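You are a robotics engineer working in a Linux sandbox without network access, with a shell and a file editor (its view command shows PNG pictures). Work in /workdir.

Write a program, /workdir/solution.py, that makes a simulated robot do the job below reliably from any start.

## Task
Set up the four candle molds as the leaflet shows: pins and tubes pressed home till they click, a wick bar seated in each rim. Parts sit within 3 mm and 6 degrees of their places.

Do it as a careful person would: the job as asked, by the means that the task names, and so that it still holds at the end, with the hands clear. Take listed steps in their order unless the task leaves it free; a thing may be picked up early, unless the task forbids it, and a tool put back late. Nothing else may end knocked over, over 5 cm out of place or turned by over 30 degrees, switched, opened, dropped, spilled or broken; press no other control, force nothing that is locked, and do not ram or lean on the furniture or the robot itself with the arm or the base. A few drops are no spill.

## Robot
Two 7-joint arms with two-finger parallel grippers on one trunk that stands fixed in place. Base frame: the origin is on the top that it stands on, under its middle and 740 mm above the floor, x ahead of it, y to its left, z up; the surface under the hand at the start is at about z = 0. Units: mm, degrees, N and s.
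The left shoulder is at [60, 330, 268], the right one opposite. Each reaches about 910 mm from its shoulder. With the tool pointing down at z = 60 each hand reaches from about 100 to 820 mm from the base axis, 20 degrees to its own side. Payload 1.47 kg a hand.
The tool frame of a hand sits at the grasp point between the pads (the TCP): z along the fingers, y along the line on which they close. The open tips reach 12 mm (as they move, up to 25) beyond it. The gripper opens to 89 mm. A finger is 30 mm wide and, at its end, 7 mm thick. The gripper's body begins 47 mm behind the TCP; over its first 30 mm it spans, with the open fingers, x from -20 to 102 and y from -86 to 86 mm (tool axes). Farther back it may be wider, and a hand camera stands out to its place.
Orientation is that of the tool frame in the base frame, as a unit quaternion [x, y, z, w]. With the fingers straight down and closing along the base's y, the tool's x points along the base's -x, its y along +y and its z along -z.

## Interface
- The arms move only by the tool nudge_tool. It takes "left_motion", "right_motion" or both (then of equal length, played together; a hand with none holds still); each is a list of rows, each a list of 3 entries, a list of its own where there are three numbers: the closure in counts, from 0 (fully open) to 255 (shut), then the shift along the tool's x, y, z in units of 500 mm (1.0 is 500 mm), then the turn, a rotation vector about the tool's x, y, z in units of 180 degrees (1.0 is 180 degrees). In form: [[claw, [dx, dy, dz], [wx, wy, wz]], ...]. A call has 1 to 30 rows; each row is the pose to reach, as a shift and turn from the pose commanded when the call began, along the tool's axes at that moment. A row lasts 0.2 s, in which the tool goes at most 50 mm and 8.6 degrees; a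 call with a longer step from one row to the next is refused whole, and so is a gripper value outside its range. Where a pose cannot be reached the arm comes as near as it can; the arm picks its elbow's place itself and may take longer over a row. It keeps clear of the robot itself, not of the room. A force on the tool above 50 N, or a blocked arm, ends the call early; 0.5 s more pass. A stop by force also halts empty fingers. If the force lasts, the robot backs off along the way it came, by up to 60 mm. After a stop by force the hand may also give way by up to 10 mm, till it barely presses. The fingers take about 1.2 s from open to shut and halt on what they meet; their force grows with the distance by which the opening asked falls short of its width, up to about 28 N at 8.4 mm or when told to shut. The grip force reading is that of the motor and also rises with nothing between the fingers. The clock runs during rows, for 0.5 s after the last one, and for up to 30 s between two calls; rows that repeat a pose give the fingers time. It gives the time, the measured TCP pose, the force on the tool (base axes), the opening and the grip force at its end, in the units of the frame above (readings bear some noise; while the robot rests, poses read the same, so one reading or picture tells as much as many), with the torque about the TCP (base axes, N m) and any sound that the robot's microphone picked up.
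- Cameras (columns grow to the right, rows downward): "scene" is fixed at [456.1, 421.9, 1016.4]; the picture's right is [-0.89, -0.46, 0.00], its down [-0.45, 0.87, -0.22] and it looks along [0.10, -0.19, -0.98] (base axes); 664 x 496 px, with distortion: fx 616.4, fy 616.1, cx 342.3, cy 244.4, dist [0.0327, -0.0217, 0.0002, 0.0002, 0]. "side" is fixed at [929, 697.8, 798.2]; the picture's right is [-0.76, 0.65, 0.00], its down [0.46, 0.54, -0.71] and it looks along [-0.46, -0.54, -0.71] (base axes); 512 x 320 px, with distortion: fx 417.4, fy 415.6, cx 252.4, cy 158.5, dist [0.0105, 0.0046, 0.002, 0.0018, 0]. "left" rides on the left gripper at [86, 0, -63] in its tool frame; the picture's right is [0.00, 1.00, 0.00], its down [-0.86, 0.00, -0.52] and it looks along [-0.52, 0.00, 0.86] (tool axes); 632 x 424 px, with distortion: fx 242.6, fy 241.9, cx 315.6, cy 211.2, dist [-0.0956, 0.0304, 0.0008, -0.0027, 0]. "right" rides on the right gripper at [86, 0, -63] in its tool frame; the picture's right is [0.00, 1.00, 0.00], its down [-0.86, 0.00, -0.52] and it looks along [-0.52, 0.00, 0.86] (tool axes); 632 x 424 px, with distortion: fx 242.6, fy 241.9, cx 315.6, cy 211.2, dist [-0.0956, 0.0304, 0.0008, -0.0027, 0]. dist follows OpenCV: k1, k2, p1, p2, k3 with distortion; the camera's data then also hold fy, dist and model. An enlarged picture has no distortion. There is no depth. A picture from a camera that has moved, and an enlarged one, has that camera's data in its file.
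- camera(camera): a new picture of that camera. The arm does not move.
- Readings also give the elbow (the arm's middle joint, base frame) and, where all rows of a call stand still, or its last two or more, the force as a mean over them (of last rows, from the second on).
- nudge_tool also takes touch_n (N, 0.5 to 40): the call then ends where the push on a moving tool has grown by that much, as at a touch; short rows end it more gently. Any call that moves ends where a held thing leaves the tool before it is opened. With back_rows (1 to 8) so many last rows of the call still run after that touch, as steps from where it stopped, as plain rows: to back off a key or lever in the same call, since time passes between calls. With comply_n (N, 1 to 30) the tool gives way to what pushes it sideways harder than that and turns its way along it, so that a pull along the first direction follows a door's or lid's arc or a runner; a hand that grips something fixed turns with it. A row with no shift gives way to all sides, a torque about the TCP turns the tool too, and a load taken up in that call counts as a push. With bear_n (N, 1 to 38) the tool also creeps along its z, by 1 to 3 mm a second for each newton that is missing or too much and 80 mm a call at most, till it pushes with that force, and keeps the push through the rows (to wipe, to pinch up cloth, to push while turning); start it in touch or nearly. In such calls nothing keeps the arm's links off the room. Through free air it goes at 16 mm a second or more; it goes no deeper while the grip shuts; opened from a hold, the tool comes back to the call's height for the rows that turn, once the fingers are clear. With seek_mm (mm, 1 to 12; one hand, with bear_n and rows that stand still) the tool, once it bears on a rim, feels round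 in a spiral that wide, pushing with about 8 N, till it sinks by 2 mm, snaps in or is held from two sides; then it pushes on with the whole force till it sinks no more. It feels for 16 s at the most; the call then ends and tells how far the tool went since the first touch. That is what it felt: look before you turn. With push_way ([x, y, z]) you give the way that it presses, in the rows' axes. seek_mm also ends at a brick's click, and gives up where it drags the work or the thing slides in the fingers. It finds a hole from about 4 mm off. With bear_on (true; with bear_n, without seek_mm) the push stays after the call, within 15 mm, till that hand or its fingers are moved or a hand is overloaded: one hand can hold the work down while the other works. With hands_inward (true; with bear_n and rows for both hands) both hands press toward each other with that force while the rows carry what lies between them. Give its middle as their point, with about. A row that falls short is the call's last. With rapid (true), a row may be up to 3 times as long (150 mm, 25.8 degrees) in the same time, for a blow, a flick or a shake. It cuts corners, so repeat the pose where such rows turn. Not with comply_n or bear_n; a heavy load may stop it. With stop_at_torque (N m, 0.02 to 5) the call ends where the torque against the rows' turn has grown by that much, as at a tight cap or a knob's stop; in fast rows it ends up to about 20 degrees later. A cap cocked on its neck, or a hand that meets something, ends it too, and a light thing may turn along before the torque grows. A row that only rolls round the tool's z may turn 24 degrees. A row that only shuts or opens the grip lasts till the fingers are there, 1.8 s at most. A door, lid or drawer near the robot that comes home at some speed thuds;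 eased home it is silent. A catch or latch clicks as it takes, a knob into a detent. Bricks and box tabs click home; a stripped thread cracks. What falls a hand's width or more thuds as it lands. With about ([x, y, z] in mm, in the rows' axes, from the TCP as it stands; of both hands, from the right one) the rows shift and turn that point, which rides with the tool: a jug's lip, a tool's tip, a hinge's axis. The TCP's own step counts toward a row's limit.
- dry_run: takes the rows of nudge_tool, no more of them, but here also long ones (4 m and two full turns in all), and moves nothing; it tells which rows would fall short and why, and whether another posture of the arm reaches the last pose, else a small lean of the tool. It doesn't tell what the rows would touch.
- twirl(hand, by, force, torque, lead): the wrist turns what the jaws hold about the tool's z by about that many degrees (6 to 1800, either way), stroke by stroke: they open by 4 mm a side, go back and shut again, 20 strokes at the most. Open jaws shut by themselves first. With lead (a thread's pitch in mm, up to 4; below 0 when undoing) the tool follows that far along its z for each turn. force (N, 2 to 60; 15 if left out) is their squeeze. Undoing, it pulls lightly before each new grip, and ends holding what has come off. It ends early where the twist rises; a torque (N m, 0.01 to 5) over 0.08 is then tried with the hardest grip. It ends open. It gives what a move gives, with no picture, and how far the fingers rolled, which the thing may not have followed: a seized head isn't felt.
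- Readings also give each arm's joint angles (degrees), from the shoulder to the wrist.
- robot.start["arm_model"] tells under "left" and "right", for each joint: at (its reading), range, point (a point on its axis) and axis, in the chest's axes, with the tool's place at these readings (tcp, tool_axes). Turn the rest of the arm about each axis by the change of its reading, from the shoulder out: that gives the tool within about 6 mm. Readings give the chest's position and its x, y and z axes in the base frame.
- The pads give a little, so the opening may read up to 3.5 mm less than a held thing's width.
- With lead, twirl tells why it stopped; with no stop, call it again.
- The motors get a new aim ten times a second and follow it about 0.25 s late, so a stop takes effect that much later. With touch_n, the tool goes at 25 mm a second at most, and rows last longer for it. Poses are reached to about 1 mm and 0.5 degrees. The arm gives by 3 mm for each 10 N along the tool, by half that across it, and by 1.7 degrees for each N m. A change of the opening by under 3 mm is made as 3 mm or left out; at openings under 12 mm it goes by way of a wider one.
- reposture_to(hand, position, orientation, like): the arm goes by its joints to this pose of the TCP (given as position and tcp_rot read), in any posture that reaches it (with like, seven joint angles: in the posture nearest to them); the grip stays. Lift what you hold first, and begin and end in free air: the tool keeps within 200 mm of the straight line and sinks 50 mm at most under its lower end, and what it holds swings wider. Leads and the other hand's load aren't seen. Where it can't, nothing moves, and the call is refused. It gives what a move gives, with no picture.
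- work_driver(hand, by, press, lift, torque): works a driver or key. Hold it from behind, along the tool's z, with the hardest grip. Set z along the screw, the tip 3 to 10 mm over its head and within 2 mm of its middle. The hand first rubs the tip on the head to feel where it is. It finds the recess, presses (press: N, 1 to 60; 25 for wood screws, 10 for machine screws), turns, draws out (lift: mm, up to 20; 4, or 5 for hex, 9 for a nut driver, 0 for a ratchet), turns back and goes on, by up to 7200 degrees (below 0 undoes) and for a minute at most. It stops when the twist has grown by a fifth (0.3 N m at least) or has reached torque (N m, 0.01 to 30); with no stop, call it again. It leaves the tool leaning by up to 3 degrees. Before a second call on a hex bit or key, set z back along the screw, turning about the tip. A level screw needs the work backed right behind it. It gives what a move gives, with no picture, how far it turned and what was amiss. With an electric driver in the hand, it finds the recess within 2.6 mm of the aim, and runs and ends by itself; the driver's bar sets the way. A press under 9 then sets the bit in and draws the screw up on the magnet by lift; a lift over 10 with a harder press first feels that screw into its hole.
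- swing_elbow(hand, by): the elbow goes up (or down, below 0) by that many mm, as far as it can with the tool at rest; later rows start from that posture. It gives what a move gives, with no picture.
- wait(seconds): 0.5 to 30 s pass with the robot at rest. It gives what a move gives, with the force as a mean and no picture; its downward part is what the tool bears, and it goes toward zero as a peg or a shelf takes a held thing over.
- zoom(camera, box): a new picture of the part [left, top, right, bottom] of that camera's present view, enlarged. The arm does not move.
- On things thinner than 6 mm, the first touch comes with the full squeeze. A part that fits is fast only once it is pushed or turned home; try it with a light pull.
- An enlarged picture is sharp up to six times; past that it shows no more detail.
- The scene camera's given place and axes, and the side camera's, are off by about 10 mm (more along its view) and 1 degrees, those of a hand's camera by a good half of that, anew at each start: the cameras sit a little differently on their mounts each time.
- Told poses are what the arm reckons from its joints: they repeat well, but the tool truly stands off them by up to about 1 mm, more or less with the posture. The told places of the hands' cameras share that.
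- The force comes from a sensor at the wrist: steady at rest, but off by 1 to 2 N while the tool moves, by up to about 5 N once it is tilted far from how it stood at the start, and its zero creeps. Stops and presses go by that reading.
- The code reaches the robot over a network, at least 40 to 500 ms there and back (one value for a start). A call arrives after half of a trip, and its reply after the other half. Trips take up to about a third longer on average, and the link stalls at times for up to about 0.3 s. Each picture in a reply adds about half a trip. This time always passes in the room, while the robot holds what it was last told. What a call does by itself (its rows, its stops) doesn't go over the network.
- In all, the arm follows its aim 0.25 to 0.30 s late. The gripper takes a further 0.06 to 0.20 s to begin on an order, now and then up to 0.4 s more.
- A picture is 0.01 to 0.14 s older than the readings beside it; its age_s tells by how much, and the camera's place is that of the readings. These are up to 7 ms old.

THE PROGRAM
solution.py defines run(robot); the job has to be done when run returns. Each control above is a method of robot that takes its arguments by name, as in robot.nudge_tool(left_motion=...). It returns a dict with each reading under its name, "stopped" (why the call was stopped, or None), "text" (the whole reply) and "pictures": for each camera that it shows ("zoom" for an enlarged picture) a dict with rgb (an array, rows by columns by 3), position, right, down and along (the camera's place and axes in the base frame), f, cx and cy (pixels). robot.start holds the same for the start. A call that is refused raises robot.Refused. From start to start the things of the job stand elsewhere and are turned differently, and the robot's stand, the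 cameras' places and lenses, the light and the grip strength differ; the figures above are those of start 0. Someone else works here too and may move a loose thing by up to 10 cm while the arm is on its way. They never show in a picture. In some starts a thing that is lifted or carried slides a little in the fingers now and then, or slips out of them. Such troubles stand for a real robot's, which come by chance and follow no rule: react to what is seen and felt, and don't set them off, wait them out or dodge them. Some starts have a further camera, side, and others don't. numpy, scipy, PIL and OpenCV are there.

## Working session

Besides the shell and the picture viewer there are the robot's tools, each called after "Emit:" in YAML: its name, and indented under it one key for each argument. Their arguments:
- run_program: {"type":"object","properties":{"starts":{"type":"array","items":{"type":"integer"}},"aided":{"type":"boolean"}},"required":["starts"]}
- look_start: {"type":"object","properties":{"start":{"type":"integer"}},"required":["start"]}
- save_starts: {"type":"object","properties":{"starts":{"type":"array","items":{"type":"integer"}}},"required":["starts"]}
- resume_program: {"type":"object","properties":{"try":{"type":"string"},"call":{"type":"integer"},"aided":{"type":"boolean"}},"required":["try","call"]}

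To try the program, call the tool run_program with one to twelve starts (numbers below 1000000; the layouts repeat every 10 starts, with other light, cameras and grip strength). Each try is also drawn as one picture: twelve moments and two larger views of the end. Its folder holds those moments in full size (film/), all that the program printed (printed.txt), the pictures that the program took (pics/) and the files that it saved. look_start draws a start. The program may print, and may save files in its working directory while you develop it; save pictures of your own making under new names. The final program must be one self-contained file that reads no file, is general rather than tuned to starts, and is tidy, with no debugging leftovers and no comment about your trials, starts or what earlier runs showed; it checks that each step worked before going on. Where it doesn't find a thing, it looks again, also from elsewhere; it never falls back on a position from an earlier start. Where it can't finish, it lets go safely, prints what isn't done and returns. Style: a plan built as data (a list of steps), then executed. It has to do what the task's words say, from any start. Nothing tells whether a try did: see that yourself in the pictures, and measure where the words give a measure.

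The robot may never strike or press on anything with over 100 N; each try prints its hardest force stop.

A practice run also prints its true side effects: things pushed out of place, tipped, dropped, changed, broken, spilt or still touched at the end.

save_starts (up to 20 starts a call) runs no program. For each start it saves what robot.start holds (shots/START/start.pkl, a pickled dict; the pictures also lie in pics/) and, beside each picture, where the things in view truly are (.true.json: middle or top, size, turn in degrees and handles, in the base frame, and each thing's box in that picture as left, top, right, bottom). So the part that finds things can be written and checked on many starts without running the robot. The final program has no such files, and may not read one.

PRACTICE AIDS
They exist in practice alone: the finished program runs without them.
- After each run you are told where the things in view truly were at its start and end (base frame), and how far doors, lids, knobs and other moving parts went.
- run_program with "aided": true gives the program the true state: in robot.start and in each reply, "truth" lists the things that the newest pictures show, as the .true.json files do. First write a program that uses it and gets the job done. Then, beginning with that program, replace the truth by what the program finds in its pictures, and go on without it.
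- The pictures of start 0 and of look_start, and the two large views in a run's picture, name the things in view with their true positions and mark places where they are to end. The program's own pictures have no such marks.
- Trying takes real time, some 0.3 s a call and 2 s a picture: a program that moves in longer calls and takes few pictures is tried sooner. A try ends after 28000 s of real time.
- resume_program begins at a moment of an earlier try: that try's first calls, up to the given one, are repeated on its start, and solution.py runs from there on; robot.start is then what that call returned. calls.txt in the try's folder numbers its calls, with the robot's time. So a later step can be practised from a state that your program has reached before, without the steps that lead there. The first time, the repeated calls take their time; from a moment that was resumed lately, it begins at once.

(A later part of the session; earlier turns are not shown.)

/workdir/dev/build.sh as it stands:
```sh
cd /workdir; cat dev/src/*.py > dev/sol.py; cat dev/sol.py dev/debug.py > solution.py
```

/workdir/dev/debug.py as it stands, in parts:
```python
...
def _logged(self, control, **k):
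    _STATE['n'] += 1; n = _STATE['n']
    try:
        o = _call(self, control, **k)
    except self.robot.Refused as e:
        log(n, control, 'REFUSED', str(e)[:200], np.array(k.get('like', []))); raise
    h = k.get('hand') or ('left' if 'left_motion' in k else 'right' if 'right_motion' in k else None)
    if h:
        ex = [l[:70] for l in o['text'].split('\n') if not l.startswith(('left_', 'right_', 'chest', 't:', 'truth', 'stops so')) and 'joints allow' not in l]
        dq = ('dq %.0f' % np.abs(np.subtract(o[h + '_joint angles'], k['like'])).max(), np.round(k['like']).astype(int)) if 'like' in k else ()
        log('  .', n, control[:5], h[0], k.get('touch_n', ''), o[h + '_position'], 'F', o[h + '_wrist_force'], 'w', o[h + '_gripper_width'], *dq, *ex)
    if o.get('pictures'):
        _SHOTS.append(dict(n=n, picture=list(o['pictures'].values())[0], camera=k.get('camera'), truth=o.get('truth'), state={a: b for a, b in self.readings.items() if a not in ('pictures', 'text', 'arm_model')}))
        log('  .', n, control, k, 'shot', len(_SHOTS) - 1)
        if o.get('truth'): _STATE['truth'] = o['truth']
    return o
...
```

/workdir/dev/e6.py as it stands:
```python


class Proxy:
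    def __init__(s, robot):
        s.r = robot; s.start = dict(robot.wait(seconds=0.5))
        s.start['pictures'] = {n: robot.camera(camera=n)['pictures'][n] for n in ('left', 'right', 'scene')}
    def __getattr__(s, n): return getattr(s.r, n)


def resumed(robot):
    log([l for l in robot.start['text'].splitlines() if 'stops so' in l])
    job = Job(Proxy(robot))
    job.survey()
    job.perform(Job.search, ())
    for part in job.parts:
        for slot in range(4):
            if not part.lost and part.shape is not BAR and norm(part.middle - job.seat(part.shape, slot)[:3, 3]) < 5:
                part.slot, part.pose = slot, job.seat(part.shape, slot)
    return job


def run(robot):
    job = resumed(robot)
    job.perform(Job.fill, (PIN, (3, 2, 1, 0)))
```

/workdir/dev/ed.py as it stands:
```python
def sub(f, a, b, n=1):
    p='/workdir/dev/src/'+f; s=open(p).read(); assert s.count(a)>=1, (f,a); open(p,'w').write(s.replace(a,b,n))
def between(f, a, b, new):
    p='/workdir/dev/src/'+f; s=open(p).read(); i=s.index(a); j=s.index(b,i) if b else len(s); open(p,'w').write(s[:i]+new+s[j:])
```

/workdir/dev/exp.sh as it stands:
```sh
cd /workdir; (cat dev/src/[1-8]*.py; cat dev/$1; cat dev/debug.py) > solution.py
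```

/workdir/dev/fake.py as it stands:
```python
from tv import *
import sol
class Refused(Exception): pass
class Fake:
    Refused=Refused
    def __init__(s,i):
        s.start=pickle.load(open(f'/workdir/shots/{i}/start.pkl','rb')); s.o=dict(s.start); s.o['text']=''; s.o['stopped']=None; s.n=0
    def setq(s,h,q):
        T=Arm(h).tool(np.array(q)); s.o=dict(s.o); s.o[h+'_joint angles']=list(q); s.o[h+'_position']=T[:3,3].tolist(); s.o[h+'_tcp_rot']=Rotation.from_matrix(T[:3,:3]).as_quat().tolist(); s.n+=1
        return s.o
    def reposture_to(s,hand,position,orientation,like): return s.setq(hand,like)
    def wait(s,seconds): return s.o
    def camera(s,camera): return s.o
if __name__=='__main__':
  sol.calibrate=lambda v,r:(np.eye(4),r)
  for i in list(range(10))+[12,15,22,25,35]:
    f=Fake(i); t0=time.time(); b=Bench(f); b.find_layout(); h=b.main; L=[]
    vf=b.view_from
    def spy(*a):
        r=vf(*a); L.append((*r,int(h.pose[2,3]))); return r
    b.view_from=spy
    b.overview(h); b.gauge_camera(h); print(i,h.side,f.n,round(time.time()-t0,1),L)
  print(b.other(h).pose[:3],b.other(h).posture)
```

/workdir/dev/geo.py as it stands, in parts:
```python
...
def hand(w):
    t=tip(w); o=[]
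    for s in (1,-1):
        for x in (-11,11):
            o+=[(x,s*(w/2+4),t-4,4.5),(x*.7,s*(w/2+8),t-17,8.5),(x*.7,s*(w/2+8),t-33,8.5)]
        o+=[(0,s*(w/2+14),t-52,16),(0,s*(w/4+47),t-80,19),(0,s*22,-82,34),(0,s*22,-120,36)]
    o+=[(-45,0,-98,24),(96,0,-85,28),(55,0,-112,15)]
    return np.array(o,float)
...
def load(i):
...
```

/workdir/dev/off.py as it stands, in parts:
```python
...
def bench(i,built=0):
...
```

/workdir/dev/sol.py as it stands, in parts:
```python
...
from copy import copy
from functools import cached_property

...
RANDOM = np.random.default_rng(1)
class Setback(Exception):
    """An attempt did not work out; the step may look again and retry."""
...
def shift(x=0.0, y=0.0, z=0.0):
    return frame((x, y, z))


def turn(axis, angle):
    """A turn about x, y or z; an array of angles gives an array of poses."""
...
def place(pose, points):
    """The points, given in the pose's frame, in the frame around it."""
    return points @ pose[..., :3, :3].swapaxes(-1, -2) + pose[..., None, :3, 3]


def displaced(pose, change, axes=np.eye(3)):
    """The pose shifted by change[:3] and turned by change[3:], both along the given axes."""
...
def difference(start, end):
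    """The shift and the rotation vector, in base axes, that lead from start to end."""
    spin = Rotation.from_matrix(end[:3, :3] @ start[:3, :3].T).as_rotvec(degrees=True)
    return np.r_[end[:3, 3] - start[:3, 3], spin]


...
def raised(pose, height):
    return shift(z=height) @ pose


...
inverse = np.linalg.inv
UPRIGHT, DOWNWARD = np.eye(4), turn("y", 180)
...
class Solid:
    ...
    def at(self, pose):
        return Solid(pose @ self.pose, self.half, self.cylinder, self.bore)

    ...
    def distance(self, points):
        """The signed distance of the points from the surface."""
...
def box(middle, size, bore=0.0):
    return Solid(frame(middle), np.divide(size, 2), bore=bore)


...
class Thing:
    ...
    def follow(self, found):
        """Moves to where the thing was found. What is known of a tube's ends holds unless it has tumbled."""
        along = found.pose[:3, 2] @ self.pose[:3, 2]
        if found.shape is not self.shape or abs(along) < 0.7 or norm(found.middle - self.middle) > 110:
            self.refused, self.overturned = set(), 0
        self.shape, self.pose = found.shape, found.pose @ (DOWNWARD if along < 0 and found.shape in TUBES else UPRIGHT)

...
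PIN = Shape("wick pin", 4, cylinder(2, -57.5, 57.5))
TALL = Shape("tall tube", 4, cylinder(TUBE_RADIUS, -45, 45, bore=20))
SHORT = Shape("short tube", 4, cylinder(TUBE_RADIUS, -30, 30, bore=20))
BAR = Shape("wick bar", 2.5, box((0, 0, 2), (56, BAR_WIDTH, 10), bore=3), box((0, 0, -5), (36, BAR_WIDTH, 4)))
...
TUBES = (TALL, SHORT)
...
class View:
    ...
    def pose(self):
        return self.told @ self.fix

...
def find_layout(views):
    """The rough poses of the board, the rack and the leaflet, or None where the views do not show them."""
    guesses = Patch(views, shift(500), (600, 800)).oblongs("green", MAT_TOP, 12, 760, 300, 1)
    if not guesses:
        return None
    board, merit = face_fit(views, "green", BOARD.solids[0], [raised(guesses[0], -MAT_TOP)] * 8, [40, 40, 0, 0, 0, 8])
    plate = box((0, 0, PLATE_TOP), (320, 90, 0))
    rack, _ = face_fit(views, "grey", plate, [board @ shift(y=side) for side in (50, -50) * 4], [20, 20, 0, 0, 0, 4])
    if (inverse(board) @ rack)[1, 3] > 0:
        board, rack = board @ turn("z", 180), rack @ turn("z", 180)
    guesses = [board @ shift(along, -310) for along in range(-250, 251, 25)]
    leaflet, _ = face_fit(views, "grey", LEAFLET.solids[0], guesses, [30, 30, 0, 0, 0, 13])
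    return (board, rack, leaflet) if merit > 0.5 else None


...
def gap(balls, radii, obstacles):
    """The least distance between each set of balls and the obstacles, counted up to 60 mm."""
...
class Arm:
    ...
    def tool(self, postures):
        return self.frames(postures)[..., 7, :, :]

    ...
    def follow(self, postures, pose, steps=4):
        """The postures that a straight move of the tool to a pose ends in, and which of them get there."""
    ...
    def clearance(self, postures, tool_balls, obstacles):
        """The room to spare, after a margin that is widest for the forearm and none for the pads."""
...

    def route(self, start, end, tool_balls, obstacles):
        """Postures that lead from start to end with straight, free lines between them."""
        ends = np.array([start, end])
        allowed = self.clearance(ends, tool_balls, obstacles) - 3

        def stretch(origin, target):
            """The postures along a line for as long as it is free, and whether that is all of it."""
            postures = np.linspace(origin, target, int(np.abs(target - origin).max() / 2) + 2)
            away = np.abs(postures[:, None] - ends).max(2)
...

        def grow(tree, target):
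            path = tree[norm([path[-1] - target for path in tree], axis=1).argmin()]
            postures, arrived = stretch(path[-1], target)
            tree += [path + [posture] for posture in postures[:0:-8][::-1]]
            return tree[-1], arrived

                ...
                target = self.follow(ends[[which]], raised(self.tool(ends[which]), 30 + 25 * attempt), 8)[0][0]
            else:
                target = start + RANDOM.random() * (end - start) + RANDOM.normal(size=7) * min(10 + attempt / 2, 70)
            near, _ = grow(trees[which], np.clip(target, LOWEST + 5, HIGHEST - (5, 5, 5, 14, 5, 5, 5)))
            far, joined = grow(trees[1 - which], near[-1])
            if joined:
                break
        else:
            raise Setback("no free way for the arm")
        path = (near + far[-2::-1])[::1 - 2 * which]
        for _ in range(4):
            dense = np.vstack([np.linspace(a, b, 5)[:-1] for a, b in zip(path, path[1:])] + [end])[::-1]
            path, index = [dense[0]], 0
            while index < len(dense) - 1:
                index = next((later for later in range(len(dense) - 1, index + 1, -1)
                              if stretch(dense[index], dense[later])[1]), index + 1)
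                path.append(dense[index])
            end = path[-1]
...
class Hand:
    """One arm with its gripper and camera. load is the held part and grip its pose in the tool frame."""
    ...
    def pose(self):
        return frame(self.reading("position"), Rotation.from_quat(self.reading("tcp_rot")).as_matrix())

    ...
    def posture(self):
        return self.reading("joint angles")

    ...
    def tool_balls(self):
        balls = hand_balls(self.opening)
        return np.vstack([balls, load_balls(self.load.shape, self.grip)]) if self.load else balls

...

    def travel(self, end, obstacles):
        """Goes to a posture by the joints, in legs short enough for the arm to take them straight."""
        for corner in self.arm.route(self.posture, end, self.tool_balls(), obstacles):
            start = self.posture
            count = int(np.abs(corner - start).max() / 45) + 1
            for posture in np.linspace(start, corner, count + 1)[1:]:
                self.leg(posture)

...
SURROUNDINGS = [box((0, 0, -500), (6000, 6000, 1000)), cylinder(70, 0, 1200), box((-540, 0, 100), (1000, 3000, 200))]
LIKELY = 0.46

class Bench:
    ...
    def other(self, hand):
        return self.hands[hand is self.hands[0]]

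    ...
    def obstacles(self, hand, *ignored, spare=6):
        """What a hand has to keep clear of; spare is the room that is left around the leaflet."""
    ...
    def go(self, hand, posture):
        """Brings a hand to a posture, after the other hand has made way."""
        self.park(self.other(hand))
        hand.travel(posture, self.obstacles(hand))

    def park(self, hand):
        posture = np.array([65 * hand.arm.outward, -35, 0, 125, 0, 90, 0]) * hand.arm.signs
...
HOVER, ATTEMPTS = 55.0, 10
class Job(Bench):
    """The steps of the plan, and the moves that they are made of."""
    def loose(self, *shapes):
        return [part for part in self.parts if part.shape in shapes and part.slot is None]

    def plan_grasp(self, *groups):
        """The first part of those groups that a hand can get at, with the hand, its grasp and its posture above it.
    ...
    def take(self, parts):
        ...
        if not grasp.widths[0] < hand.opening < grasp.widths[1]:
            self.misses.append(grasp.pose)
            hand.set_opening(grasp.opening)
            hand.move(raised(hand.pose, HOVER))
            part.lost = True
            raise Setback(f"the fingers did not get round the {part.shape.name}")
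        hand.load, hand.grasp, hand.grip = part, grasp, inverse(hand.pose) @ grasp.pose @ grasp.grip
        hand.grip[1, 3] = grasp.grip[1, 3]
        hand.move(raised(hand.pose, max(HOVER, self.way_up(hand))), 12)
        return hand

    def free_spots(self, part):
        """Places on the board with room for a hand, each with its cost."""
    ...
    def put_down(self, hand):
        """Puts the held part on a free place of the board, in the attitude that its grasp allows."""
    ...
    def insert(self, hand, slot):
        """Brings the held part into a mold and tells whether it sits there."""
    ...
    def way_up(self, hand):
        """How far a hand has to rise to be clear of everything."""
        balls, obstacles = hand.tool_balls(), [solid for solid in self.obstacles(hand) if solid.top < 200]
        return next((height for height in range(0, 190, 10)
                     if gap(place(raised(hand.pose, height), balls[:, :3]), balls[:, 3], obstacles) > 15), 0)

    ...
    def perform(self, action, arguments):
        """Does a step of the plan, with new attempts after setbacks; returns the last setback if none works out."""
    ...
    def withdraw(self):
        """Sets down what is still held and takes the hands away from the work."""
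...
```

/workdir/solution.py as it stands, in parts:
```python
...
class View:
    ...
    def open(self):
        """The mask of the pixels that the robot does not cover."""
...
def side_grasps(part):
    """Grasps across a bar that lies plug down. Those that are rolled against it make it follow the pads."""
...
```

```bash
cd /workdir/dev && python - <<'EOF'
from ed import *
between('30_arm.py','    def route(self, start, end, tool_balls, obstacles):','        def grow(tree, target):','''    def route(self, start, end, tool_balls, obstacles, brink=None):
        """Postures that lead from start to end with straight, free lines between them; None if none are found.

        brink is a solid that only the TCP stays away from.
        """
        def room(postures):
            inside = brink.distance(self.tool(postures)[:, :3, 3]) / 3 if brink else np.full(len(postures), 60.0)
            return np.c_[self.clearance(postures, tool_balls, obstacles), inside]

        ends = np.array([start, end])
        allowed = room(ends) - 3

        def stretch(origin, target):
            """The postures along a line for as long as it is free, and whether that is all of it."""
            postures = np.linspace(origin, target, int(np.abs(target - origin).max() / 2) + 2)
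            away = np.abs(postures[:, None] - ends).max(2, keepdims=True)
            blocked = (room(postures) < np.minimum((allowed + 0.15 * away).min(1), 10)).any(1)
            return (postures[:blocked.argmax()], False) if blocked.any() else (postures, True)

''')
sub('30_arm.py','''            raise Setback("no free way for the arm")
        path = (near''','''            return None
        path = (near''')
between('40_hand.py','    def travel(self, end, obstacles):','            start = self.posture','''    def travel(self, end, obstacles, brink=None):
        """Goes to a posture by the joints, in legs short enough for the arm to take them straight."""
        plan = partial(self.arm.route, self.posture, end, self.tool_balls(), obstacles)
        corners = self.load and brink and plan(brink) or plan()
        if not corners:
            raise Setback("no free way for the arm")
        for corner in corners:
''')
sub('10_geometry.py','from functools import cached_property','from functools import cached_property, partial')
sub('50_bench.py','''        hand.travel(posture, self.obstacles(hand))

    def park''','''        hand.travel(posture, self.obstacles(hand), BRINK.at(self.board.pose))

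    def park''')
sub('50_bench.py','''LIKELY = 0.46''','''# In the board's frame: from where a dropped part might roll over the table's front edge.
BRINK = box((0, 1120, 0), (4000, 2000, 4000))
LIKELY = 0.46''')
EOF
(cd /workdir; cat dev/src/*.py > dev/sol.py); cat > t59.py <<'EOF'
"""routes with and without the brink"""
from off import *
import sys
class Done(Exception): pass
R=[]
def stats(h,start,corners,B):
    if not corners: return None
    P=np.vstack([np.linspace(a,b,30) for a,b in zip([start]+corners,corners)]); T=h.arm.tool(P)[:,:3,3]; v=place(inverse(B),T)[:,1]
    w=np.abs(np.diff(P,axis=0)).max(1)
    return len(corners),round(w.sum()),round(v.max()),round((w*(v[1:]>130)).sum()),round(T[:,2].max())
def travel(self,end,obstacles,brink=None):
    if self.load and brink:
        row=[]
        for b in (None,brink):
            t0=time.time(); c=self.arm.route(self.posture,end,self.tool_balls(),obstacles,b); row.append((stats(self,self.posture,c,J.board.pose),round(time.time()-t0,1)))
        R.append(row)
        if row[0][0]!=row[1][0]: print(I,self.load.shape.name,'v0',round((inverse(J.board.pose)@self.pose)[1,3]),row,flush=True)
        raise Done
    self.link.readings=self.link.robot.setq(self.side,end)
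Hand.travel=travel
for I in map(int,sys.argv[1:]):
  for n,p0 in enumerate(bench(I).parts):
    if p0.shape is PIN: continue
    for rep in range(2):
        J=bench(I,{TALL:1,SHORT:2,BAR:3}[p0.shape]); p=J.parts[n]
        if rep:
            if p.shape is BAR: continue
            p.pose=shift(*(J.board.pose@shift(RANDOM.uniform(-300,100),RANDOM.uniform(30,70)))[:2,3],8+p.shape.length/2)@DOWNWARD; p.overturned=1
        try:
            _,h,g,q=J.plan_grasp([p]); J.link.readings=J.link.robot.setq(h.side,q); h.link.robot.o[h.side+'_gripper_width']=g.widths[1]-2
            h.load,h.grasp,h.grip=p,g,g.grip
            if not g.direct: J.put_down(h)
            else: J.insert(h,J.loose and [s for s in ((0,1,2,3) if p.shape is BAR else (1,2) if p.shape is TALL else (0,3))][n%2])
        except Done: pass
        except Setback as e: print(I,p.shape.name,e)
print(len(R))
EOF
(OMP_NUM_THREADS=1 timeout 570 python t59.py 0 1 2 3 4 > o1.txt 2>&1 & OMP_NUM_THREADS=1 timeout 570 python t59.py 5 6 7 8 9 > o2.txt 2>&1; wait); cat o1.txt o2.txt
```

```text
0 wick bar v0 184 [((2, 115, 326, 101, 82), 0.2), ((2, 150, 184, 21, 636), 0.9)]
0 short tube v0 88 [((2, 102, 159, 58, 107), 0.3), ((3, 118, 90, 0, 215), 1.2)]
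0 short tube v0 55 [((3, 144, 103, 0, 251), 0.6), ((3, 192, 55, 0, 365), 1.0)]
0 tall tube v0 33 [((3, 118, 112, 0, 141), 0.6), ((2, 118, 88, 0, 244), 1.1)]
0 short tube v0 72 [((2, 97, 156, 46, 166), 0.3), ((2, 97, 80, 0, 119), 0.4)]
1 tall tube v0 -152 [((2, 79, 81, 0, 142), 0.4), ((2, 86, 57, 0, 173), 0.3)]
1 short tube v0 55 [((3, 76, 123, 0, 111), 0.3), ((2, 78, 87, 0, 144), 0.6)]
2 tall tube v0 123 [((2, 107, 189, 85, 108), 0.2), ((3, 107, 123, 0, 136), 0.7)]
3 short tube v0 16 [((3, 86, 93, 0, 103), 0.3), ((2, 86, 66, 0, 120), 0.3)]
3 tall tube v0 147 [((2, 102, 181, 72, 228), 0.3), ((2, 74, 147, 23, 357), 0.4)]
3 tall tube v0 40 [((2, 93, 40, 0, 134), 0.3), ((2, 93, 40, 0, 118), 0.3)]
3 tall tube v0 -126 [((2, 80, 51, 0, 217), 0.3), ((2, 72, 51, 0, 179), 0.3)]
3 short tube v0 134 [((3, 70, 160, 37, 99), 0.2), ((2, 75, 134, 3, 249), 0.3)]
4 short tube v0 51 [((2, 122, 51, 0, 113), 0.3), ((3, 122, 51, 0, 114), 0.6)]
4 tall tube v0 164 [((2, 89, 181, 57, 114), 0.2), ((2, 91, 165, 57, 229), 0.3)]
60
5 short tube v0 34 [((1, 83, 107, 0, 94), 0.0), ((2, 83, 89, 0, 114), 0.2)]
5 short tube v0 61 [((2, 73, 61, 0, 127), 0.3), ((2, 73, 61, 0, 103), 0.3)]
5 tall tube v0 99 [((2, 105, 168, 66, 113), 0.2), ((3, 115, 100, 0, 322), 0.8)]
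5 short tube v0 121 [((1, 89, 194, 65, 121), 0.0), ((2, 89, 121, 0, 215), 0.7)]
6 short tube v0 -46 [((2, 82, 53, 0, 150), 0.3), ((2, 82, 53, 0, 112), 0.4)]
6 short tube v0 65 [((4, 136, 86, 0, 107), 1.1), ((3, 136, 65, 0, 152), 0.9)]
6 tall tube v0 113 [((2, 92, 113, 0, 174), 0.9), ((3, 102, 113, 0, 126), 0.5)]
6 tall tube v0 124 [((2, 88, 156, 51, 117), 0.2), ((2, 88, 124, 0, 185), 0.4)]
6 short tube v0 -117 [((2, 108, 53, 0, 221), 0.7), ((2, 105, 53, 0, 180), 0.7)]
6 short tube v0 48 [((3, 150, 87, 0, 286), 0.7), ((4, 150, 86, 0, 114), 1.2)]
7 short tube v0 140 [((1, 74, 144, 36, 97), 0.0), ((2, 76, 142, 33, 107), 0.2)]
7 tall tube v0 48 [((2, 91, 48, 0, 121), 0.3), ((2, 88, 48, 0, 181), 0.3)]
8 short tube v0 -133 [((2, 68, 99, 0, 291), 0.4), ((3, 75, 26, 0, 181), 0.7)]
8 tall tube v0 2 [((2, 56, 39, 0, 151), 0.3), ((2, 58, 58, 0, 148), 0.3)]
8 tall tube v0 119 [((2, 61, 127, 0, 196), 0.3), ((3, 64, 119, 0, 169), 0.6)]
9 tall tube v0 -151 [((3, 135, 109, 0, 221), 0.8), ((3, 127, 90, 0, 220), 0.7)]
9 tall tube v0 126 [((2, 81, 177, 45, 127), 0.4), ((3, 64, 126, 0, 110), 0.7)]
60
```

```bash
cd /workdir/dev && python - <<'EOF'
from ed import *
between('30_arm.py','    def route(self, start, end, tool_balls, obstacles, brink=None):','        ends = np.array([start, end])','''    def route(self, start, end, tool_balls, obstacles, bounds=()):
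        """Postures that lead from start to end with straight, free lines between them; None if none are found.

        bounds are solids that only the TCP stays away from.
        """
        def room(postures):
            points = self.tool(postures)[:, None, :3, 3]
            return np.c_[self.clearance(postures, tool_balls, obstacles), gap(points, 0, bounds) / 3]

''')
between('40_hand.py','    def travel(self, end, obstacles, brink=None):','        if not corners:','''    def travel(self, end, obstacles, bounds=()):
        """Goes to a posture by the joints, within bounds if it can, in legs short enough to be taken straight."""
        route = partial(self.arm.route, self.posture, end, self.tool_balls(), obstacles)
        corners = bounds and route(bounds) or route()
''')
between('50_bench.py','    def go(self, hand, posture):','    def park(','''    def go(self, hand, posture):
        """Brings a hand to a posture, after the other hand has made way; a load is kept low and over the board."""
        self.park(self.other(hand))
        ceiling = max(hand.pose[2, 3], hand.arm.tool(posture)[2, 3], 150) + 100
        bounds = [BRINK.at(self.board.pose), box((0, 0, ceiling + 1000), (4000, 4000, 2000))]
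        hand.travel(posture, self.obstacles(hand), bounds if hand.load else ())

''')
EOF
(cd /workdir; cat dev/src/*.py > dev/sol.py); sed -i 's/brink=None/brink=()/; s/for b in (None,brink)/for b in ((),brink)/; s/if row\[0\]\[0\]!=row\[1\]\[0\]/if not row[1][0] or row[0][0][2]>110 or row[1][1]>2/' t59.py
(OMP_NUM_THREADS=1 timeout 570 python t59.py 0 1 2 3 4 > o1.txt 2>&1 & OMP_NUM_THREADS=1 timeout 570 python t59.py 5 6 7 8 9 > o2.txt 2>&1; wait); cat o1.txt o2.txt
```

```text
0 wick bar v0 129 [((1, 37, 129, 0, 103), 0.0), ((1, 37, 129, 0, 103), 0.0)]
0 wick bar v0 184 [((2, 115, 326, 101, 82), 0.2), ((2, 142, 184, 30, 283), 0.9)]
0 short tube v0 88 [((2, 102, 159, 58, 107), 0.3), ((3, 102, 88, 0, 108), 1.2)]
0 tall tube v0 55 [((3, 128, 233, 67, 384), 1.0), ((3, 118, 76, 0, 208), 1.9)]
0 short tube v0 47 [((2, 102, 184, 57, 238), 0.4), ((2, 124, 75, 0, 177), 0.7)]
1 wick bar v0 140 [((1, 28, 140, 3, 194), 0.0), ((1, 28, 140, 3, 194), 0.0)]
1 wick bar v0 119 [((1, 48, 119, 0, 194), 0.0), ((1, 48, 119, 0, 194), 0.0)]
1 tall tube v0 -152 [((2, 80, 126, 0, 193), 0.3), ((2, 75, 57, 0, 211), 0.4)]
1 short tube v0 55 [((3, 76, 123, 0, 111), 0.3), ((2, 76, 83, 0, 135), 0.3)]
2 wick bar v0 162 [((1, 101, 162, 17, 197), 0.0), ((1, 101, 162, 17, 197), 0.0)]
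2 wick bar v0 138 [((1, 40, 138, 7, 194), 0.0), ((1, 40, 138, 7, 194), 0.0)]
2 tall tube v0 123 [((2, 107, 189, 85, 108), 0.2), ((2, 107, 123, 0, 229), 0.6)]
2 short tube v0 124 [((3, 79, 124, 0, 93), 0.3), ((3, 79, 124, 0, 93), 0.3)]
3 tall tube v0 147 [((2, 102, 181, 72, 228), 0.3), ((3, 74, 151, 24, 170), 0.7)]
3 short tube v0 134 [((3, 70, 160, 37, 99), 0.2), ((3, 77, 136, 19, 179), 0.5)]
4 wick bar v0 170 [((1, 54, 170, 11, 194), 0.0), ((1, 54, 170, 11, 194), 0.0)]
4 wick bar v0 115 [((1, 41, 115, 0, 194), 0.0), ((1, 41, 115, 0, 194), 0.0)]
4 tall tube v0 164 [((2, 89, 181, 57, 114), 0.2), ((2, 89, 166, 52, 166), 0.4)]
60
5 wick bar v0 137 [((1, 58, 137, 2, 194), 0.0), ((1, 58, 137, 2, 194), 0.0)]
5 wick bar v0 137 [((1, 76, 137, 8, 194), 0.0), ((1, 76, 137, 8, 194), 0.0)]
5 tall tube v0 99 [((2, 105, 168, 66, 113), 0.2), ((4, 108, 102, 0, 172), 2.1)]
5 short tube v0 121 [((1, 89, 194, 65, 121), 0.0), ((3, 89, 124, 0, 111), 0.5)]
6 short tube v0 68 [((4, 143, 194, 26, 118), 1.1), ((4, 143, 68, 0, 133), 1.3)]
6 tall tube v0 113 [((2, 93, 201, 49, 145), 0.4), ((3, 101, 113, 0, 120), 0.7)]
6 tall tube v0 57 [((2, 149, 201, 46, 176), 0.4), ((3, 149, 78, 0, 164), 1.0)]
6 tall tube v0 124 [((2, 88, 156, 51, 117), 0.2), ((2, 88, 124, 0, 132), 0.4)]
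6 short tube v0 43 [((2, 139, 241, 61, 186), 0.8), ((3, 139, 46, 0, 202), 1.2)]
7 wick bar v0 166 [((1, 77, 166, 21, 194), 0.0), ((1, 77, 166, 21, 194), 0.0)]
7 short tube v0 140 [((1, 74, 144, 36, 97), 0.0), ((2, 74, 142, 33, 97), 0.2)]
8 wick bar v0 146 [((1, 57, 146, 6, 194), 0.0), ((1, 57, 146, 6, 194), 0.0)]
8 wick bar v0 143 [((1, 30, 143, 3, 194), 0.0), ((1, 30, 143, 3, 194), 0.0)]
8 tall tube v0 119 [((2, 61, 119, 0, 203), 0.3), ((2, 62, 119, 0, 181), 0.3)]
9 wick bar v0 168 [((1, 49, 168, 10, 197), 0.0), ((1, 49, 168, 10, 197), 0.0)]
9 tall tube v0 -151 [((3, 127, 128, 0, 188), 0.5), ((3, 127, 85, 0, 173), 1.1)]
9 tall tube v0 126 [((2, 57, 126, 0, 142), 0.3), ((3, 65, 126, 0, 121), 0.7)]
60
```

```bash
cd /workdir/dev && python - <<'EOF'
from ed import *
sub('60_job.py','''        hand.move(raised(hand.pose, max(HOVER, self.way_up(hand))), 12)
        return hand

''','''        self.lift_load(hand)
        return hand

    def lift_load(self, hand):
        """Lifts the part that was just gripped. A tube from the board's front edge is taken inward as it rises."""
        start, end = raised(hand.pose, 10), raised(hand.pose, max(HOVER, self.way_up(hand)))
        if hand.load.shape in TUBES and BRINK.at(self.board.pose).distance(hand.load.middle) < 20:
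            aims = (shift(*self.board.pose[:3, :2] @ (aside, -1) * way) @ end
                    for way in (60, 45, 30) for aside in (0, 1, -1))
            end = next((aim for aim in aims if self.passable(hand, start, aim)), end)
            log('inward', difference(start, end)[:3])
            hand.move(start, 12)
        hand.move(end, 12)

''')
sub('50_bench.py','''    def go(self, hand, posture):''','''    def passable(self, hand, start, end):
        """Whether the way is free for a straight move of a hand that is near its start."""
        postures, balls, obstacles = hand.posture[None], hand.tool_balls(), self.obstacles(hand)
        for pose in displaced(start, np.outer(np.linspace(0, 1, 7), difference(start, end))):
            postures, reached = hand.arm.follow(postures, pose, 2)
            if not reached[0] or hand.arm.clearance(postures, balls, obstacles)[0] < 1:
                return False
        return True

    def go(self, hand, posture):''')
EOF
(cd /workdir; cat dev/src/*.py > dev/sol.py); cat > t60.py <<'EOF'
from off import *
import sys
def move(self,pose,step=20): 
    q,ok=self.arm.follow(self.posture[None],pose); self.link.readings=self.link.robot.setq(self.side,q[0])
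Hand.move=move
for I in range(10):
  for n,p0 in enumerate(bench(I).parts):
    if p0.shape is PIN: continue
    J=bench(I,{TALL:1,SHORT:2,BAR:3}[p0.shape]); p=J.parts[n]; v=(inverse(J.board.pose)@p.pose)[1,3]
    if p.shape is BAR:
        try:
            _,h,g,q=J.plan_grasp([p])
            if g.cost>=12: print(I,'bar fallback',p.middle,g.cost,h is J.main)
        except Setback as e: print(I,e)
        continue
    if v<95: continue
    try: _,h,g,q=J.plan_grasp([p])
    except Setback:
        J=bench(I); p=J.parts[n]; _,h,g,q=J.plan_grasp([p])
    J.link.robot.o[h.side+'_gripper_width']=g.widths[1]-2
    J.link.readings=J.link.robot.setq(h.side,q); h.move(g.pose); h.load,h.grasp,h.grip=p,g,g.grip; a=h.pose; q0=h.posture
    J.lift_load(h); print(I,p.shape.name,'v',round(v),'cost',round(g.cost,1),'lift',difference(a,h.pose)[:3]@J.board.pose[:3,:3],'dq',(h.posture-q0).round())
EOF
python t60.py
```

```text
2 tall tube v 127 cost 0.0 lift [-0. -0. 55.] dq [ 5. -8. -6.  1. 10.  6. -7.]
2 short tube v 125 cost 0.0 lift [ -0. -60.  55.] dq [ -2. -14.  -0.  18.  -2.  -5.  -3.]
3 tall tube v 173 cost 2.0 lift [ -0. -60.  55.] dq [ -7. -19.   4.  25.   3.  -5.  -7.]
3 short tube v 149 cost 0.3 lift [ -0. -60.  55.] dq [ -8. -14.   1.  16.   3.   2.  -4.]
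4 tall tube v 171 cost 0.5 lift [ -0. -60.  55.] dq [ -3. -13.  -2.  12.  -0.   3.  -4.]
5 tall tube v 105 cost 0.0 lift [  0. -45.  55.] dq [ -4. -13.   2.  13.  -3.  -0.   0.]
5 short tube v 137 cost 8.5 lift [-0. -0. 55.] dq [-0. -6. -0.  2.  0.  4.  1.]
6 tall tube v 106 cost 0.0 lift [ -0. -60.  55.] dq [ 5. -9.  4.  4.  4. -3.  7.]
6 tall tube v 132 cost 0.5 lift [ -0. -60.  55.] dq [ 4. -3.  3. -5.  4.  9. -3.]
7 short tube v 143 cost 6.7 lift [ -0. -60.  55.] dq [  9. -20.   4.  36.   1. -15. -12.]
8 tall tube v 125 cost 2.0 lift [ -0. -60.  55.] dq [  7. -23.  -5.  37.  -7. -15.   6.]
9 tall tube v 128 cost 2.0 lift [ -0. -60.  55.] dq [ -4. -18.   1.  24.  -0.  -6.  -2.]
```

```bash
cd /workdir/dev && cat > t61.py <<'EOF'
from off import *
def move(self,pose,step=20): 
    q,ok=self.arm.follow(self.posture[None],pose); self.link.readings=self.link.robot.setq(self.side,q[0])
Hand.move=move
for I,n,built in ((5,11,0),(2,None,1)):
    J=bench(I,built); p=J.parts[n] if n else [p for p in J.loose(TALL) if (inverse(J.board.pose)@p.pose)[1,3]>120][0]
    if I==5: J.parts[5].pose=shift(480,-100,31)@turn('x',90)
    _,h,g,q=J.plan_grasp([p]); print(p.middle,g.cost,q)
    J.link.robot.o[h.side+'_gripper_width']=g.widths[1]-2
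    J.link.readings=J.link.robot.setq(h.side,q); h.move(g.pose); h.load,h.grasp,h.grip=p,g,g.grip
    start,end=raised(h.pose,10),raised(h.pose,55); O=J.obstacles(h); B=h.tool_balls()
    for way in (0,60,45,30):
      for aside in (0,1,-1) if way else (0,):
        aim=shift(*J.board.pose[:3,:2]@(aside,-1)*way)@end; Q=h.posture[None]; L=[]
        for pose in displaced(start,np.outer(np.linspace(0,1,7),difference(start,aim))):
            Q,ok=h.arm.follow(Q,pose,2); C=[h.arm.clearance(Q,B,[o])[0] for o in O]; L.append(f"{min(C):.0f}({np.argmin(C)}){'' if ok[0] else '!'}")
        print(way,aside,*L)
    print(len(O),[k for k,o in enumerate(O) if o.half[0]>200 and o.half[1]<20])
EOF
python t61.py; sed -n '/grasp short tube \[ *914.6 -364.9/,/down at/p' ../runs/034_start85/log.txt | sed -e 's/  */ /g' | cut -c1-170 | head -14
```

```text
[ 915. -365.   31.] 9.135714285714286 [ 36.2  87.6 -74.1  69.3 146.6  35.6 -77.3]
0 0 4(25) 5(25) 6(25) 7(25) 8(25) 8(25) 9(25)
60 0 4(25) 7(25) 10(25) 13(25) 16(25) 18(25) 19(25)
60 1 4(25) 1(25) -1(25) -4(25) -7(25) -10(25) -13(25)
60 -1 4(25) 12(3) 19(3) 25(25) 25(2) 24(2) 23(2)
45 0 4(25) 7(25) 9(25) 12(25) 14(25) 16(25) 18(25)
45 1 4(25) 2(25) 1(25) -1(25) -3(25) -5(25) -7(25)
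45 -1 4(25) 11(25) 17(25) 22(25) 26(25) 26(2) 25(2)
30 0 4(25) 6(25) 8(25) 10(25) 12(25) 14(25) 16(25)
30 1 4(25) 3(25) 2(25) 2(25) 1(25) -0(25) -1(25)
30 -1 4(25) 9(25) 14(25) 18(25) 21(25) 24(25) 26(2)
64 [25]
[ 766. -371.   31.] 0.0 [ 11.7  45.1  -2.4 100.6  60.6 -25.5 -37.1]
0 0 4(3) 10(22) 12(22) 14(22) 17(22) 21(22) 26(22)
60 0 4(3) -2(22) -12(22) -20(22) -23(22) -21(22) -15(22)
60 1 4(3) -4(22) -15(22) -21(22) -20(22) -12(22) -3(23)
60 -1 4(3) 2(22) -2(22) -13(20) -22(20) -23(20) -17(20)
45 0 4(3) 1(22) -6(22) -12(22) -15(22) -16(22) -13(22)
45 1 4(3) -1(22) -9(22) -15(22) -17(22) -15(22) -9(22)
45 -1 4(3) 3(22) 0(22) -2(20) -10(20) -14(20) -14(20)
30 0 4(3) 4(22) -0(22) -4(22) -6(22) -6(22) -4(22)
30 1 4(3) 3(22) -2(22) -7(22) -9(22) -8(22) -6(22)
30 -1 4(3) 5(22) 3(22) 3(22) 4(20) 1(20) -1(20)
64 [25]
grasp short tube [ 914.6 -364.9 32.4] y-78.9 t90.1 T[915.0, -365.0, 31.0] y-169.0 t90 cost 9.0 tilt 60 open 86 (56, 64) False [ 37. 92. -81. 69. 142. 40. -66.]
 . 87 nudge r [885.3, -367.5, 103.7] F [-0.1, -0.6, 0.1] w 86.0
 . 88 nudge r 4 [886.3, -366.4, 56.8] F [-0.9, -0.5, 0.6] w 86.0
 . 89 nudge r 3 [886.1, -367.6, 49.4] F [-0.4, -0.3, 0.4] w 86.0
 . 90 nudge r [886.2, -367.1, 49.1] F [-0.5, -0.2, 0.3] w 60.3
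 . 91 nudge r [886.1, -367.4, 103.9] F [-0.1, -0.7, -0.7] w 60.3
put [429.3 -23.8 8. ] cost 2.8 [ 62. 51. 13. 101. 108. -77. -28.]
 . 92 repos r [819.5, -233.1, 88.7] F [-0.2, 0.3, -0.1] w 60.3 dq 2 [ 44 64 -45 77 138 9 -74]
 . 93 repos r [615.8, 58.3, 184.6] F [-0.6, -0.2, -0.2] w 60.3 dq 5 [ 50 35 -6 84 134 -22 -84]
 . 94 repos r [499.0, 15.2, 91.6] F [-0.1, -0.2, -0.8] w 60.3 dq 2 [ 56 43 5 93 118 -50 -54]
 . 95 repos r [403.8, -9.3, 93.2] F [0.2, -0.7, -1.2] w 60.3 dq 1 [ 62 51 13 101 108 -77 -28]
 . 97 zoom {'camera': 'right', 'box': [232, 191, 433, 325]} shot 15
in hand [ 1.6 -0.8 0.6 0.3 0.1 -0.3] 0.51
 . 98 nudge r [403.2, -10.1, 81.4] F [0.1, -0.1, -0.9] w 60.3
```

```bash
cd /workdir
bash dev/build.sh && python -c "import ast;ast.parse(open('solution.py').read())"
```

```text
(no output)
```

Emit:
run_program:
  starts: [321,325,53,87]
  aided: true

```text
start 321: the program ran to its end; ended at 1412 s after 872 calls; force stops 0; side effects: none; picture: runs/046_start321/film.png
truly, at the start (base frame, mm): wick bar middle [344.0, -186.0, 15.0], turned -153.0 degrees; wick bar middle [453.0, 100.0, 15.0], turned 9.0 degrees; wick bar middle [547.0, -23.0, 15.0], turned 112.0 degrees; wick bar middle [257.0, -26.0, 9.0], turned -114.0 degrees; wick pin middle [391.0, -153.0, 66.0], turned 135.0 degrees; short mold tube middle [789.0, -328.0, 31.0], turned 42.0 degrees; wick pin middle [363.0, -125.0, 66.0], turned 135.0 degrees; tall mold tube middle [711.0, -565.0, 31.0], turned -70.0 degrees; wick pin middle [335.0, -97.0, 66.0], turned 135.0 degrees; tall mold tube middle [646.0, -498.0, 31.0], turned 6.0 degrees; wick pin middle [306.0, -68.0, 66.0], turned 135.0 degrees; short mold tube middle [851.0, -378.0, 31.0], turned 135.0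 degrees; candle mold leaflet middle [395.0, -515.0, 133.0], turned 133.0 degrees; work board middle [602.0, -246.0, 17.0], turned 135.0 degrees; mold rack middle [567.0, -282.0, 22.0], turned 135.0 degrees
truly, at the end (base frame, mm): wick bar middle [651.0, -365.0, 87.0], turned 135.0 degrees; wick bar middle [485.0, -199.0, 87.0], turned -45.0 degrees; wick bar middle [595.0, -310.0, 117.0], turned 135.0 degrees; wick bar middle [540.0, -254.0, 117.0], turned 135.0 degrees; wick pin middle [650.0, -364.0, 82.0], turned 135.0 degrees; short mold tube middle [650.0, -364.0, 54.0], turned -5.0 degrees; wick pin middle [595.0, -309.0, 82.0], turned 135.0 degrees; tall mold tube middle [595.0, -309.0, 69.0], turned -170.0 degrees; wick pin middle [540.0, -254.0, 82.0], turned 135.0 degrees; tall mold tube middle [540.0, -254.0, 69.0], turned -14.0 degrees; wick pin middle [485.0, -199.0, 82.0], turned 145.0 degrees; short mold tube middle [485.0, -199.0, 54.0], turned -61.0 degrees; candle mold leaflet middle [395.0, -515.0, 133.0], turned 133.0 degrees
All four molds are set up.

start 325: the program ran to its end; ended at 1190 s after 692 calls; force stops 0; side effects: none; picture: runs/046_start325/film.png
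truly, at the start (base frame, mm): wick bar middle [605.0, -55.0, 15.0], turned -80.0 degrees; wick bar middle [283.0, -112.0, 15.0], turned -113.0 degrees; wick bar middle [591.0, -184.0, 15.0], turned 94.0 degrees; wick bar middle [451.0, 98.0, 9.0], turned 120.0 degrees; wick pin middle [427.0, -189.0, 66.0], turned 135.0 degrees; short mold tube middle [857.0, -451.0, 31.0], turned 155.0 degrees; wick pin middle [398.0, -160.0, 66.0], turned 135.0 degrees; tall mold tube middle [736.0, -551.0, 31.0], turned 179.0 degrees; wick pin middle [370.0, -132.0, 66.0], turned 135.0 degrees; tall mold tube middle [733.0, -229.0, 31.0], turned 78.0 degrees; wick pin middle [342.0, -104.0, 66.0], turned 135.0 degrees; short mold tube middle [915.0, -365.0, 31.0], turned -169.0 degrees; candle mold leaflet middle [377.0, -446.0, 133.0], turned 132.0 degrees; mold rack middle [602.0, -317.0, 22.0], turned 135.0 degrees; work board middle [638.0, -282.0, 17.0], turned 135.0 degrees
truly, at the end (base frame, mm): wick bar middle [631.0, -344.0, 117.0], turned -45.0 degrees; wick bar middle [575.0, -289.0, 117.0], turned -44.0 degrees; wick bar middle [686.0, -399.0, 87.0], turned 135.0 degrees; wick bar middle [519.0, -233.0, 87.0], turned 135.0 degrees; wick pin middle [685.0, -400.0, 82.0], turned 135.0 degrees; short mold tube middle [685.0, -400.0, 54.0], turned -131.0 degrees; wick pin middle [630.0, -344.0, 82.0], turned 135.0 degrees; tall mold tube middle [630.0, -344.0, 69.0], turned -10.0 degrees; wick pin middle [575.0, -289.0, 82.0], turned 135.0 degrees; tall mold tube middle [575.0, -289.0, 69.0], turned -14.0 degrees; wick pin middle [520.0, -234.0, 82.0], turned 135.0 degrees; short mold tube middle [520.0, -234.0, 54.0], turned -156.0 degrees; candle mold leaflet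 middle [377.0, -446.0, 133.0], turned 132.0 degrees
All four molds are set up.

start 53: the program ran to its end; ended at 1135 s after 683 calls; force stops 0; side effects: none; picture: runs/046_start53/film.png
truly, at the start (base frame, mm): wick bar middle [433.0, -262.0, 15.0], turned 133.0 degrees; wick bar middle [385.0, -98.0, 15.0], turned 132.0 degrees; wick bar middle [344.0, -196.0, 15.0], turned 157.0 degrees; wick bar middle [641.0, -151.0, 15.0], turned -88.0 degrees; wick pin middle [391.0, -153.0, 66.0], turned 135.0 degrees; short mold tube middle [816.0, -424.0, 31.0], turned -35.0 degrees; wick pin middle [363.0, -125.0, 66.0], turned 135.0 degrees; tall mold tube middle [919.0, -318.0, 28.0], turned -70.0 degrees; wick pin middle [335.0, -97.0, 66.0], turned 135.0 degrees; tall mold tube middle [718.0, -551.0, 31.0], turned 178.0 degrees; wick pin middle [306.0, -68.0, 66.0], turned 135.0 degrees; short mold tube middle [832.0, -265.0, 31.0], turned 149.0 degrees; candle mold leaflet middle [408.0, -528.0, 133.0], turned 146.0 degrees; work board middle [602.0, -246.0, 17.0], turned 135.0 degrees; mold rack middle [567.0, -282.0, 22.0], turned 135.0 degrees
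truly, at the end (base frame, mm): wick bar middle [595.0, -310.0, 117.0], turned 135.0 degrees; wick bar middle [484.0, -199.0, 87.0], turned 135.0 degrees; wick bar middle [539.0, -254.0, 117.0], turned 135.0 degrees; wick bar middle [651.0, -365.0, 87.0], turned -45.0 degrees; wick pin middle [650.0, -364.0, 82.0], turned 135.0 degrees; short mold tube middle [650.0, -364.0, 54.0], turned -50.0 degrees; wick pin middle [595.0, -309.0, 82.0], turned 135.0 degrees; tall mold tube middle [595.0, -309.0, 69.0], turned -85.0 degrees; wick pin middle [539.0, -254.0, 82.0], turned 135.0 degrees; tall mold tube middle [539.0, -254.0, 69.0], turned -131.0 degrees; wick pin middle [484.0, -199.0, 82.0], turned 135.0 degrees; short mold tube middle [484.0, -199.0, 54.0], turned -64.0 degrees; candle mold leaflet middle [408.0, -528.0, 133.0], turned 146.0 degrees
All four molds are set up.

start 87: the program ran to its end; ended at 1235 s after 752 calls; force stops 0; side effects: none; picture: runs/046_start87/film.png
truly, at the start (base frame, mm): wick bar middle [418.0, -26.0, 15.0], turned -65.0 degrees; wick bar middle [423.0, -110.0, 15.0], turned -110.0 degrees; wick bar middle [346.0, -197.0, 15.0], turned 177.0 degrees; wick bar middle [639.0, -56.0, 12.0], turned 83.0 degrees; wick pin middle [391.0, -153.0, 66.0], turned 135.0 degrees; short mold tube middle [930.0, -372.0, 31.0], turned -38.0 degrees; wick pin middle [363.0, -125.0, 66.0], turned 135.0 degrees; tall mold tube middle [761.0, -575.0, 31.0], turned 112.0 degrees; wick pin middle [335.0, -97.0, 66.0], turned 135.0 degrees; tall mold tube middle [648.0, -232.0, 31.0], turned 13.0 degrees; wick pin middle [306.0, -68.0, 66.0], turned 135.0 degrees; short mold tube middle [836.0, -451.0, 31.0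], turned -158.0 degrees; candle mold leaflet middle [455.0, -492.0, 133.0], turned 133.0 degrees; mold rack middle [567.0, -282.0, 22.0], turned 135.0 degrees; work board middle [602.0, -246.0, 17.0], turned 135.0 degrees
truly, at the end (base frame, mm): wick bar middle [484.0, -199.0, 87.0], turned -45.0 degrees; wick bar middle [594.0, -308.0, 117.0], turned -45.0 degrees; wick bar middle [540.0, -253.0, 117.0], turned 135.0 degrees; wick bar middle [650.0, -364.0, 87.0], turned 135.0 degrees; wick pin middle [650.0, -364.0, 82.0], turned 135.0 degrees; short mold tube middle [650.0, -364.0, 54.0], turned -111.0 degrees; wick pin middle [595.0, -309.0, 82.0], turned 135.0 degrees; tall mold tube middle [595.0, -309.0, 69.0], turned 31.0 degrees; wick pin middle [540.0, -254.0, 82.0], turned 135.0 degrees; tall mold tube middle [540.0, -254.0, 69.0], turned 32.0 degrees; wick pin middle [484.0, -199.0, 82.0], turned 135.0 degrees; short mold tube middle [484.0, -199.0, 54.0], turned -112.0 degrees; candle mold leaflet middle [455.0, -492.0, 133.0], turned 133.0 degrees
All four molds are set up.
```

```bash
cd /workdir && for s in 321 325 53 87; do echo "== $s"; grep -E -A2 '^inward|SETBACK|\(11, 16\)|REFUSED' runs/046_start$s/log.txt | grep -v -E '^--|^===|^put|^claim' | sed -e 's/  */ /g' | cut -c1-160 | head -24; done
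```

```text
== 321
== 325
inward [-42.3 -42.5 45. ]
 . 104 nudge r [885.3, -367.5, 58.1] F [-0.1, -0.4, -0.7] w 60.4
 . 105 nudge r [842.6, -410.5, 103.8] F [0.0, -0.3, -1.1] w 60.4
inward [-31.8 -31.9 45. ]
 . 228 nudge r [722.2, -226.9, 49.8] F [0.0, -0.5, -1.4] w 46.8
 . 229 nudge r [690.2, -257.7, 95.7] F [0.0, -0.5, -1.5] w 46.8
== 53
inward [-42.4 -42.4 45. ]
 . 225 nudge r [912.3, -319.7, 50.5] F [0.9, 0.1, -0.2] w 46.8
 . 226 nudge r [871.1, -362.3, 96.4] F [1.1, 0.1, -0.3] w 46.8
inward [-42.4 -42.4 45. ]
 . 290 nudge r [833.4, -267.3, 54.5] F [0.8, -0.6, 0.4] w 46.8
 . 291 nudge r [790.5, -309.3, 100.7] F [0.9, -0.3, 0.5] w 46.8
!!! SETBACK the part slipped out of the fingers
 . 319 nudge r [571.7, -146.7, 188.0] F [0.2, 0.0, -0.3] w 0.0
== 87
inward [-42.3 -42.5 45. ]
 . 469 nudge r [917.2, -363.2, 50.0] F [0.0, 0.0, -0.3] w 60.1
 . 470 nudge r [874.7, -405.6, 95.7] F [-0.1, 0.0, -0.4] w 60.1
```

```bash
cd /workdir && python - <<'EOF'
s=open('dev/e6.py').read()
s=s[:s.index('def resumed')]+'''def run(robot):
    job = Job(Proxy(robot))
    for shape, slots in ((PIN, (0, 1, 2, 3)), (TALL, (1, 2)), (SHORT, (0, 3)), (BAR, (1, 2, 3))):
        for part, slot in zip([p for p in job.parts if p.shape is shape], slots):
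            part.slot, part.lost, part.pose = slot, False, shift(z=-500)
    for action, arguments in ((Job.survey, ()), (Job.search, ()), (Job.fill, (BAR, (0,))), (Job.review, ())):
        print(action.__name__, job.perform(action, arguments))
    job.withdraw()
'''
open('dev/e8.py','w').write(s)
EOF
bash dev/exp.sh e8.py
```

```text
(no output)
```

Emit:
resume_program:
  try: "045_start321"
  call: 848
  aided: true

```text
start 321: the program ran to its end; ended at 1579 s after 144 calls; force stops 0; side effects: none; picture: runs/047_start321/film.png
truly, at the start (base frame, mm): wick bar middle [344.0, -186.0, 15.0], turned -153.0 degrees; wick bar middle [453.0, 100.0, 15.0], turned 9.0 degrees; wick bar middle [547.0, -23.0, 15.0], turned 112.0 degrees; wick bar middle [257.0, -26.0, 9.0], turned -114.0 degrees; wick pin middle [391.0, -153.0, 66.0], turned 135.0 degrees; short mold tube middle [789.0, -328.0, 31.0], turned 42.0 degrees; wick pin middle [363.0, -125.0, 66.0], turned 135.0 degrees; tall mold tube middle [711.0, -565.0, 31.0], turned -70.0 degrees; wick pin middle [335.0, -97.0, 66.0], turned 135.0 degrees; tall mold tube middle [646.0, -498.0, 31.0], turned 6.0 degrees; wick pin middle [306.0, -68.0, 66.0], turned 135.0 degrees; short mold tube middle [851.0, -378.0, 31.0], turned 135.0 degrees; candle mold leaflet middle [395.0, -515.0, 133.0], turned 133.0 degrees; work board middle [602.0, -246.0, 17.0], turned 135.0 degrees; mold rack middle [567.0, -282.0, 22.0], turned 135.0 degrees
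truly, at the end (base frame, mm): wick bar middle [651.0, -365.0, 87.0], turned 135.0 degrees; wick bar middle [540.0, -254.0, 117.0], turned -45.0 degrees; wick bar middle [595.0, -310.0, 117.0], turned 135.0 degrees; wick bar middle [484.0, -200.0, 87.0], turned 135.0 degrees; wick pin middle [650.0, -364.0, 82.0], turned 136.0 degrees; short mold tube middle [650.0, -364.0, 54.0], turned 24.0 degrees; wick pin middle [595.0, -309.0, 82.0], turned 135.0 degrees; tall mold tube middle [595.0, -309.0, 69.0], turned -114.0 degrees; wick pin middle [539.0, -254.0, 82.0], turned 135.0 degrees; tall mold tube middle [539.0, -254.0, 69.0], turned -24.0 degrees; wick pin middle [484.0, -199.0, 82.0], turned 135.0 degrees; short mold tube middle [484.0, -199.0, 54.0], turned -68.0 degrees; candle mold leaflet middle [395.0, -515.0, 133.0], turned 133.0 degrees
survey None
search None
fill None
review None
```

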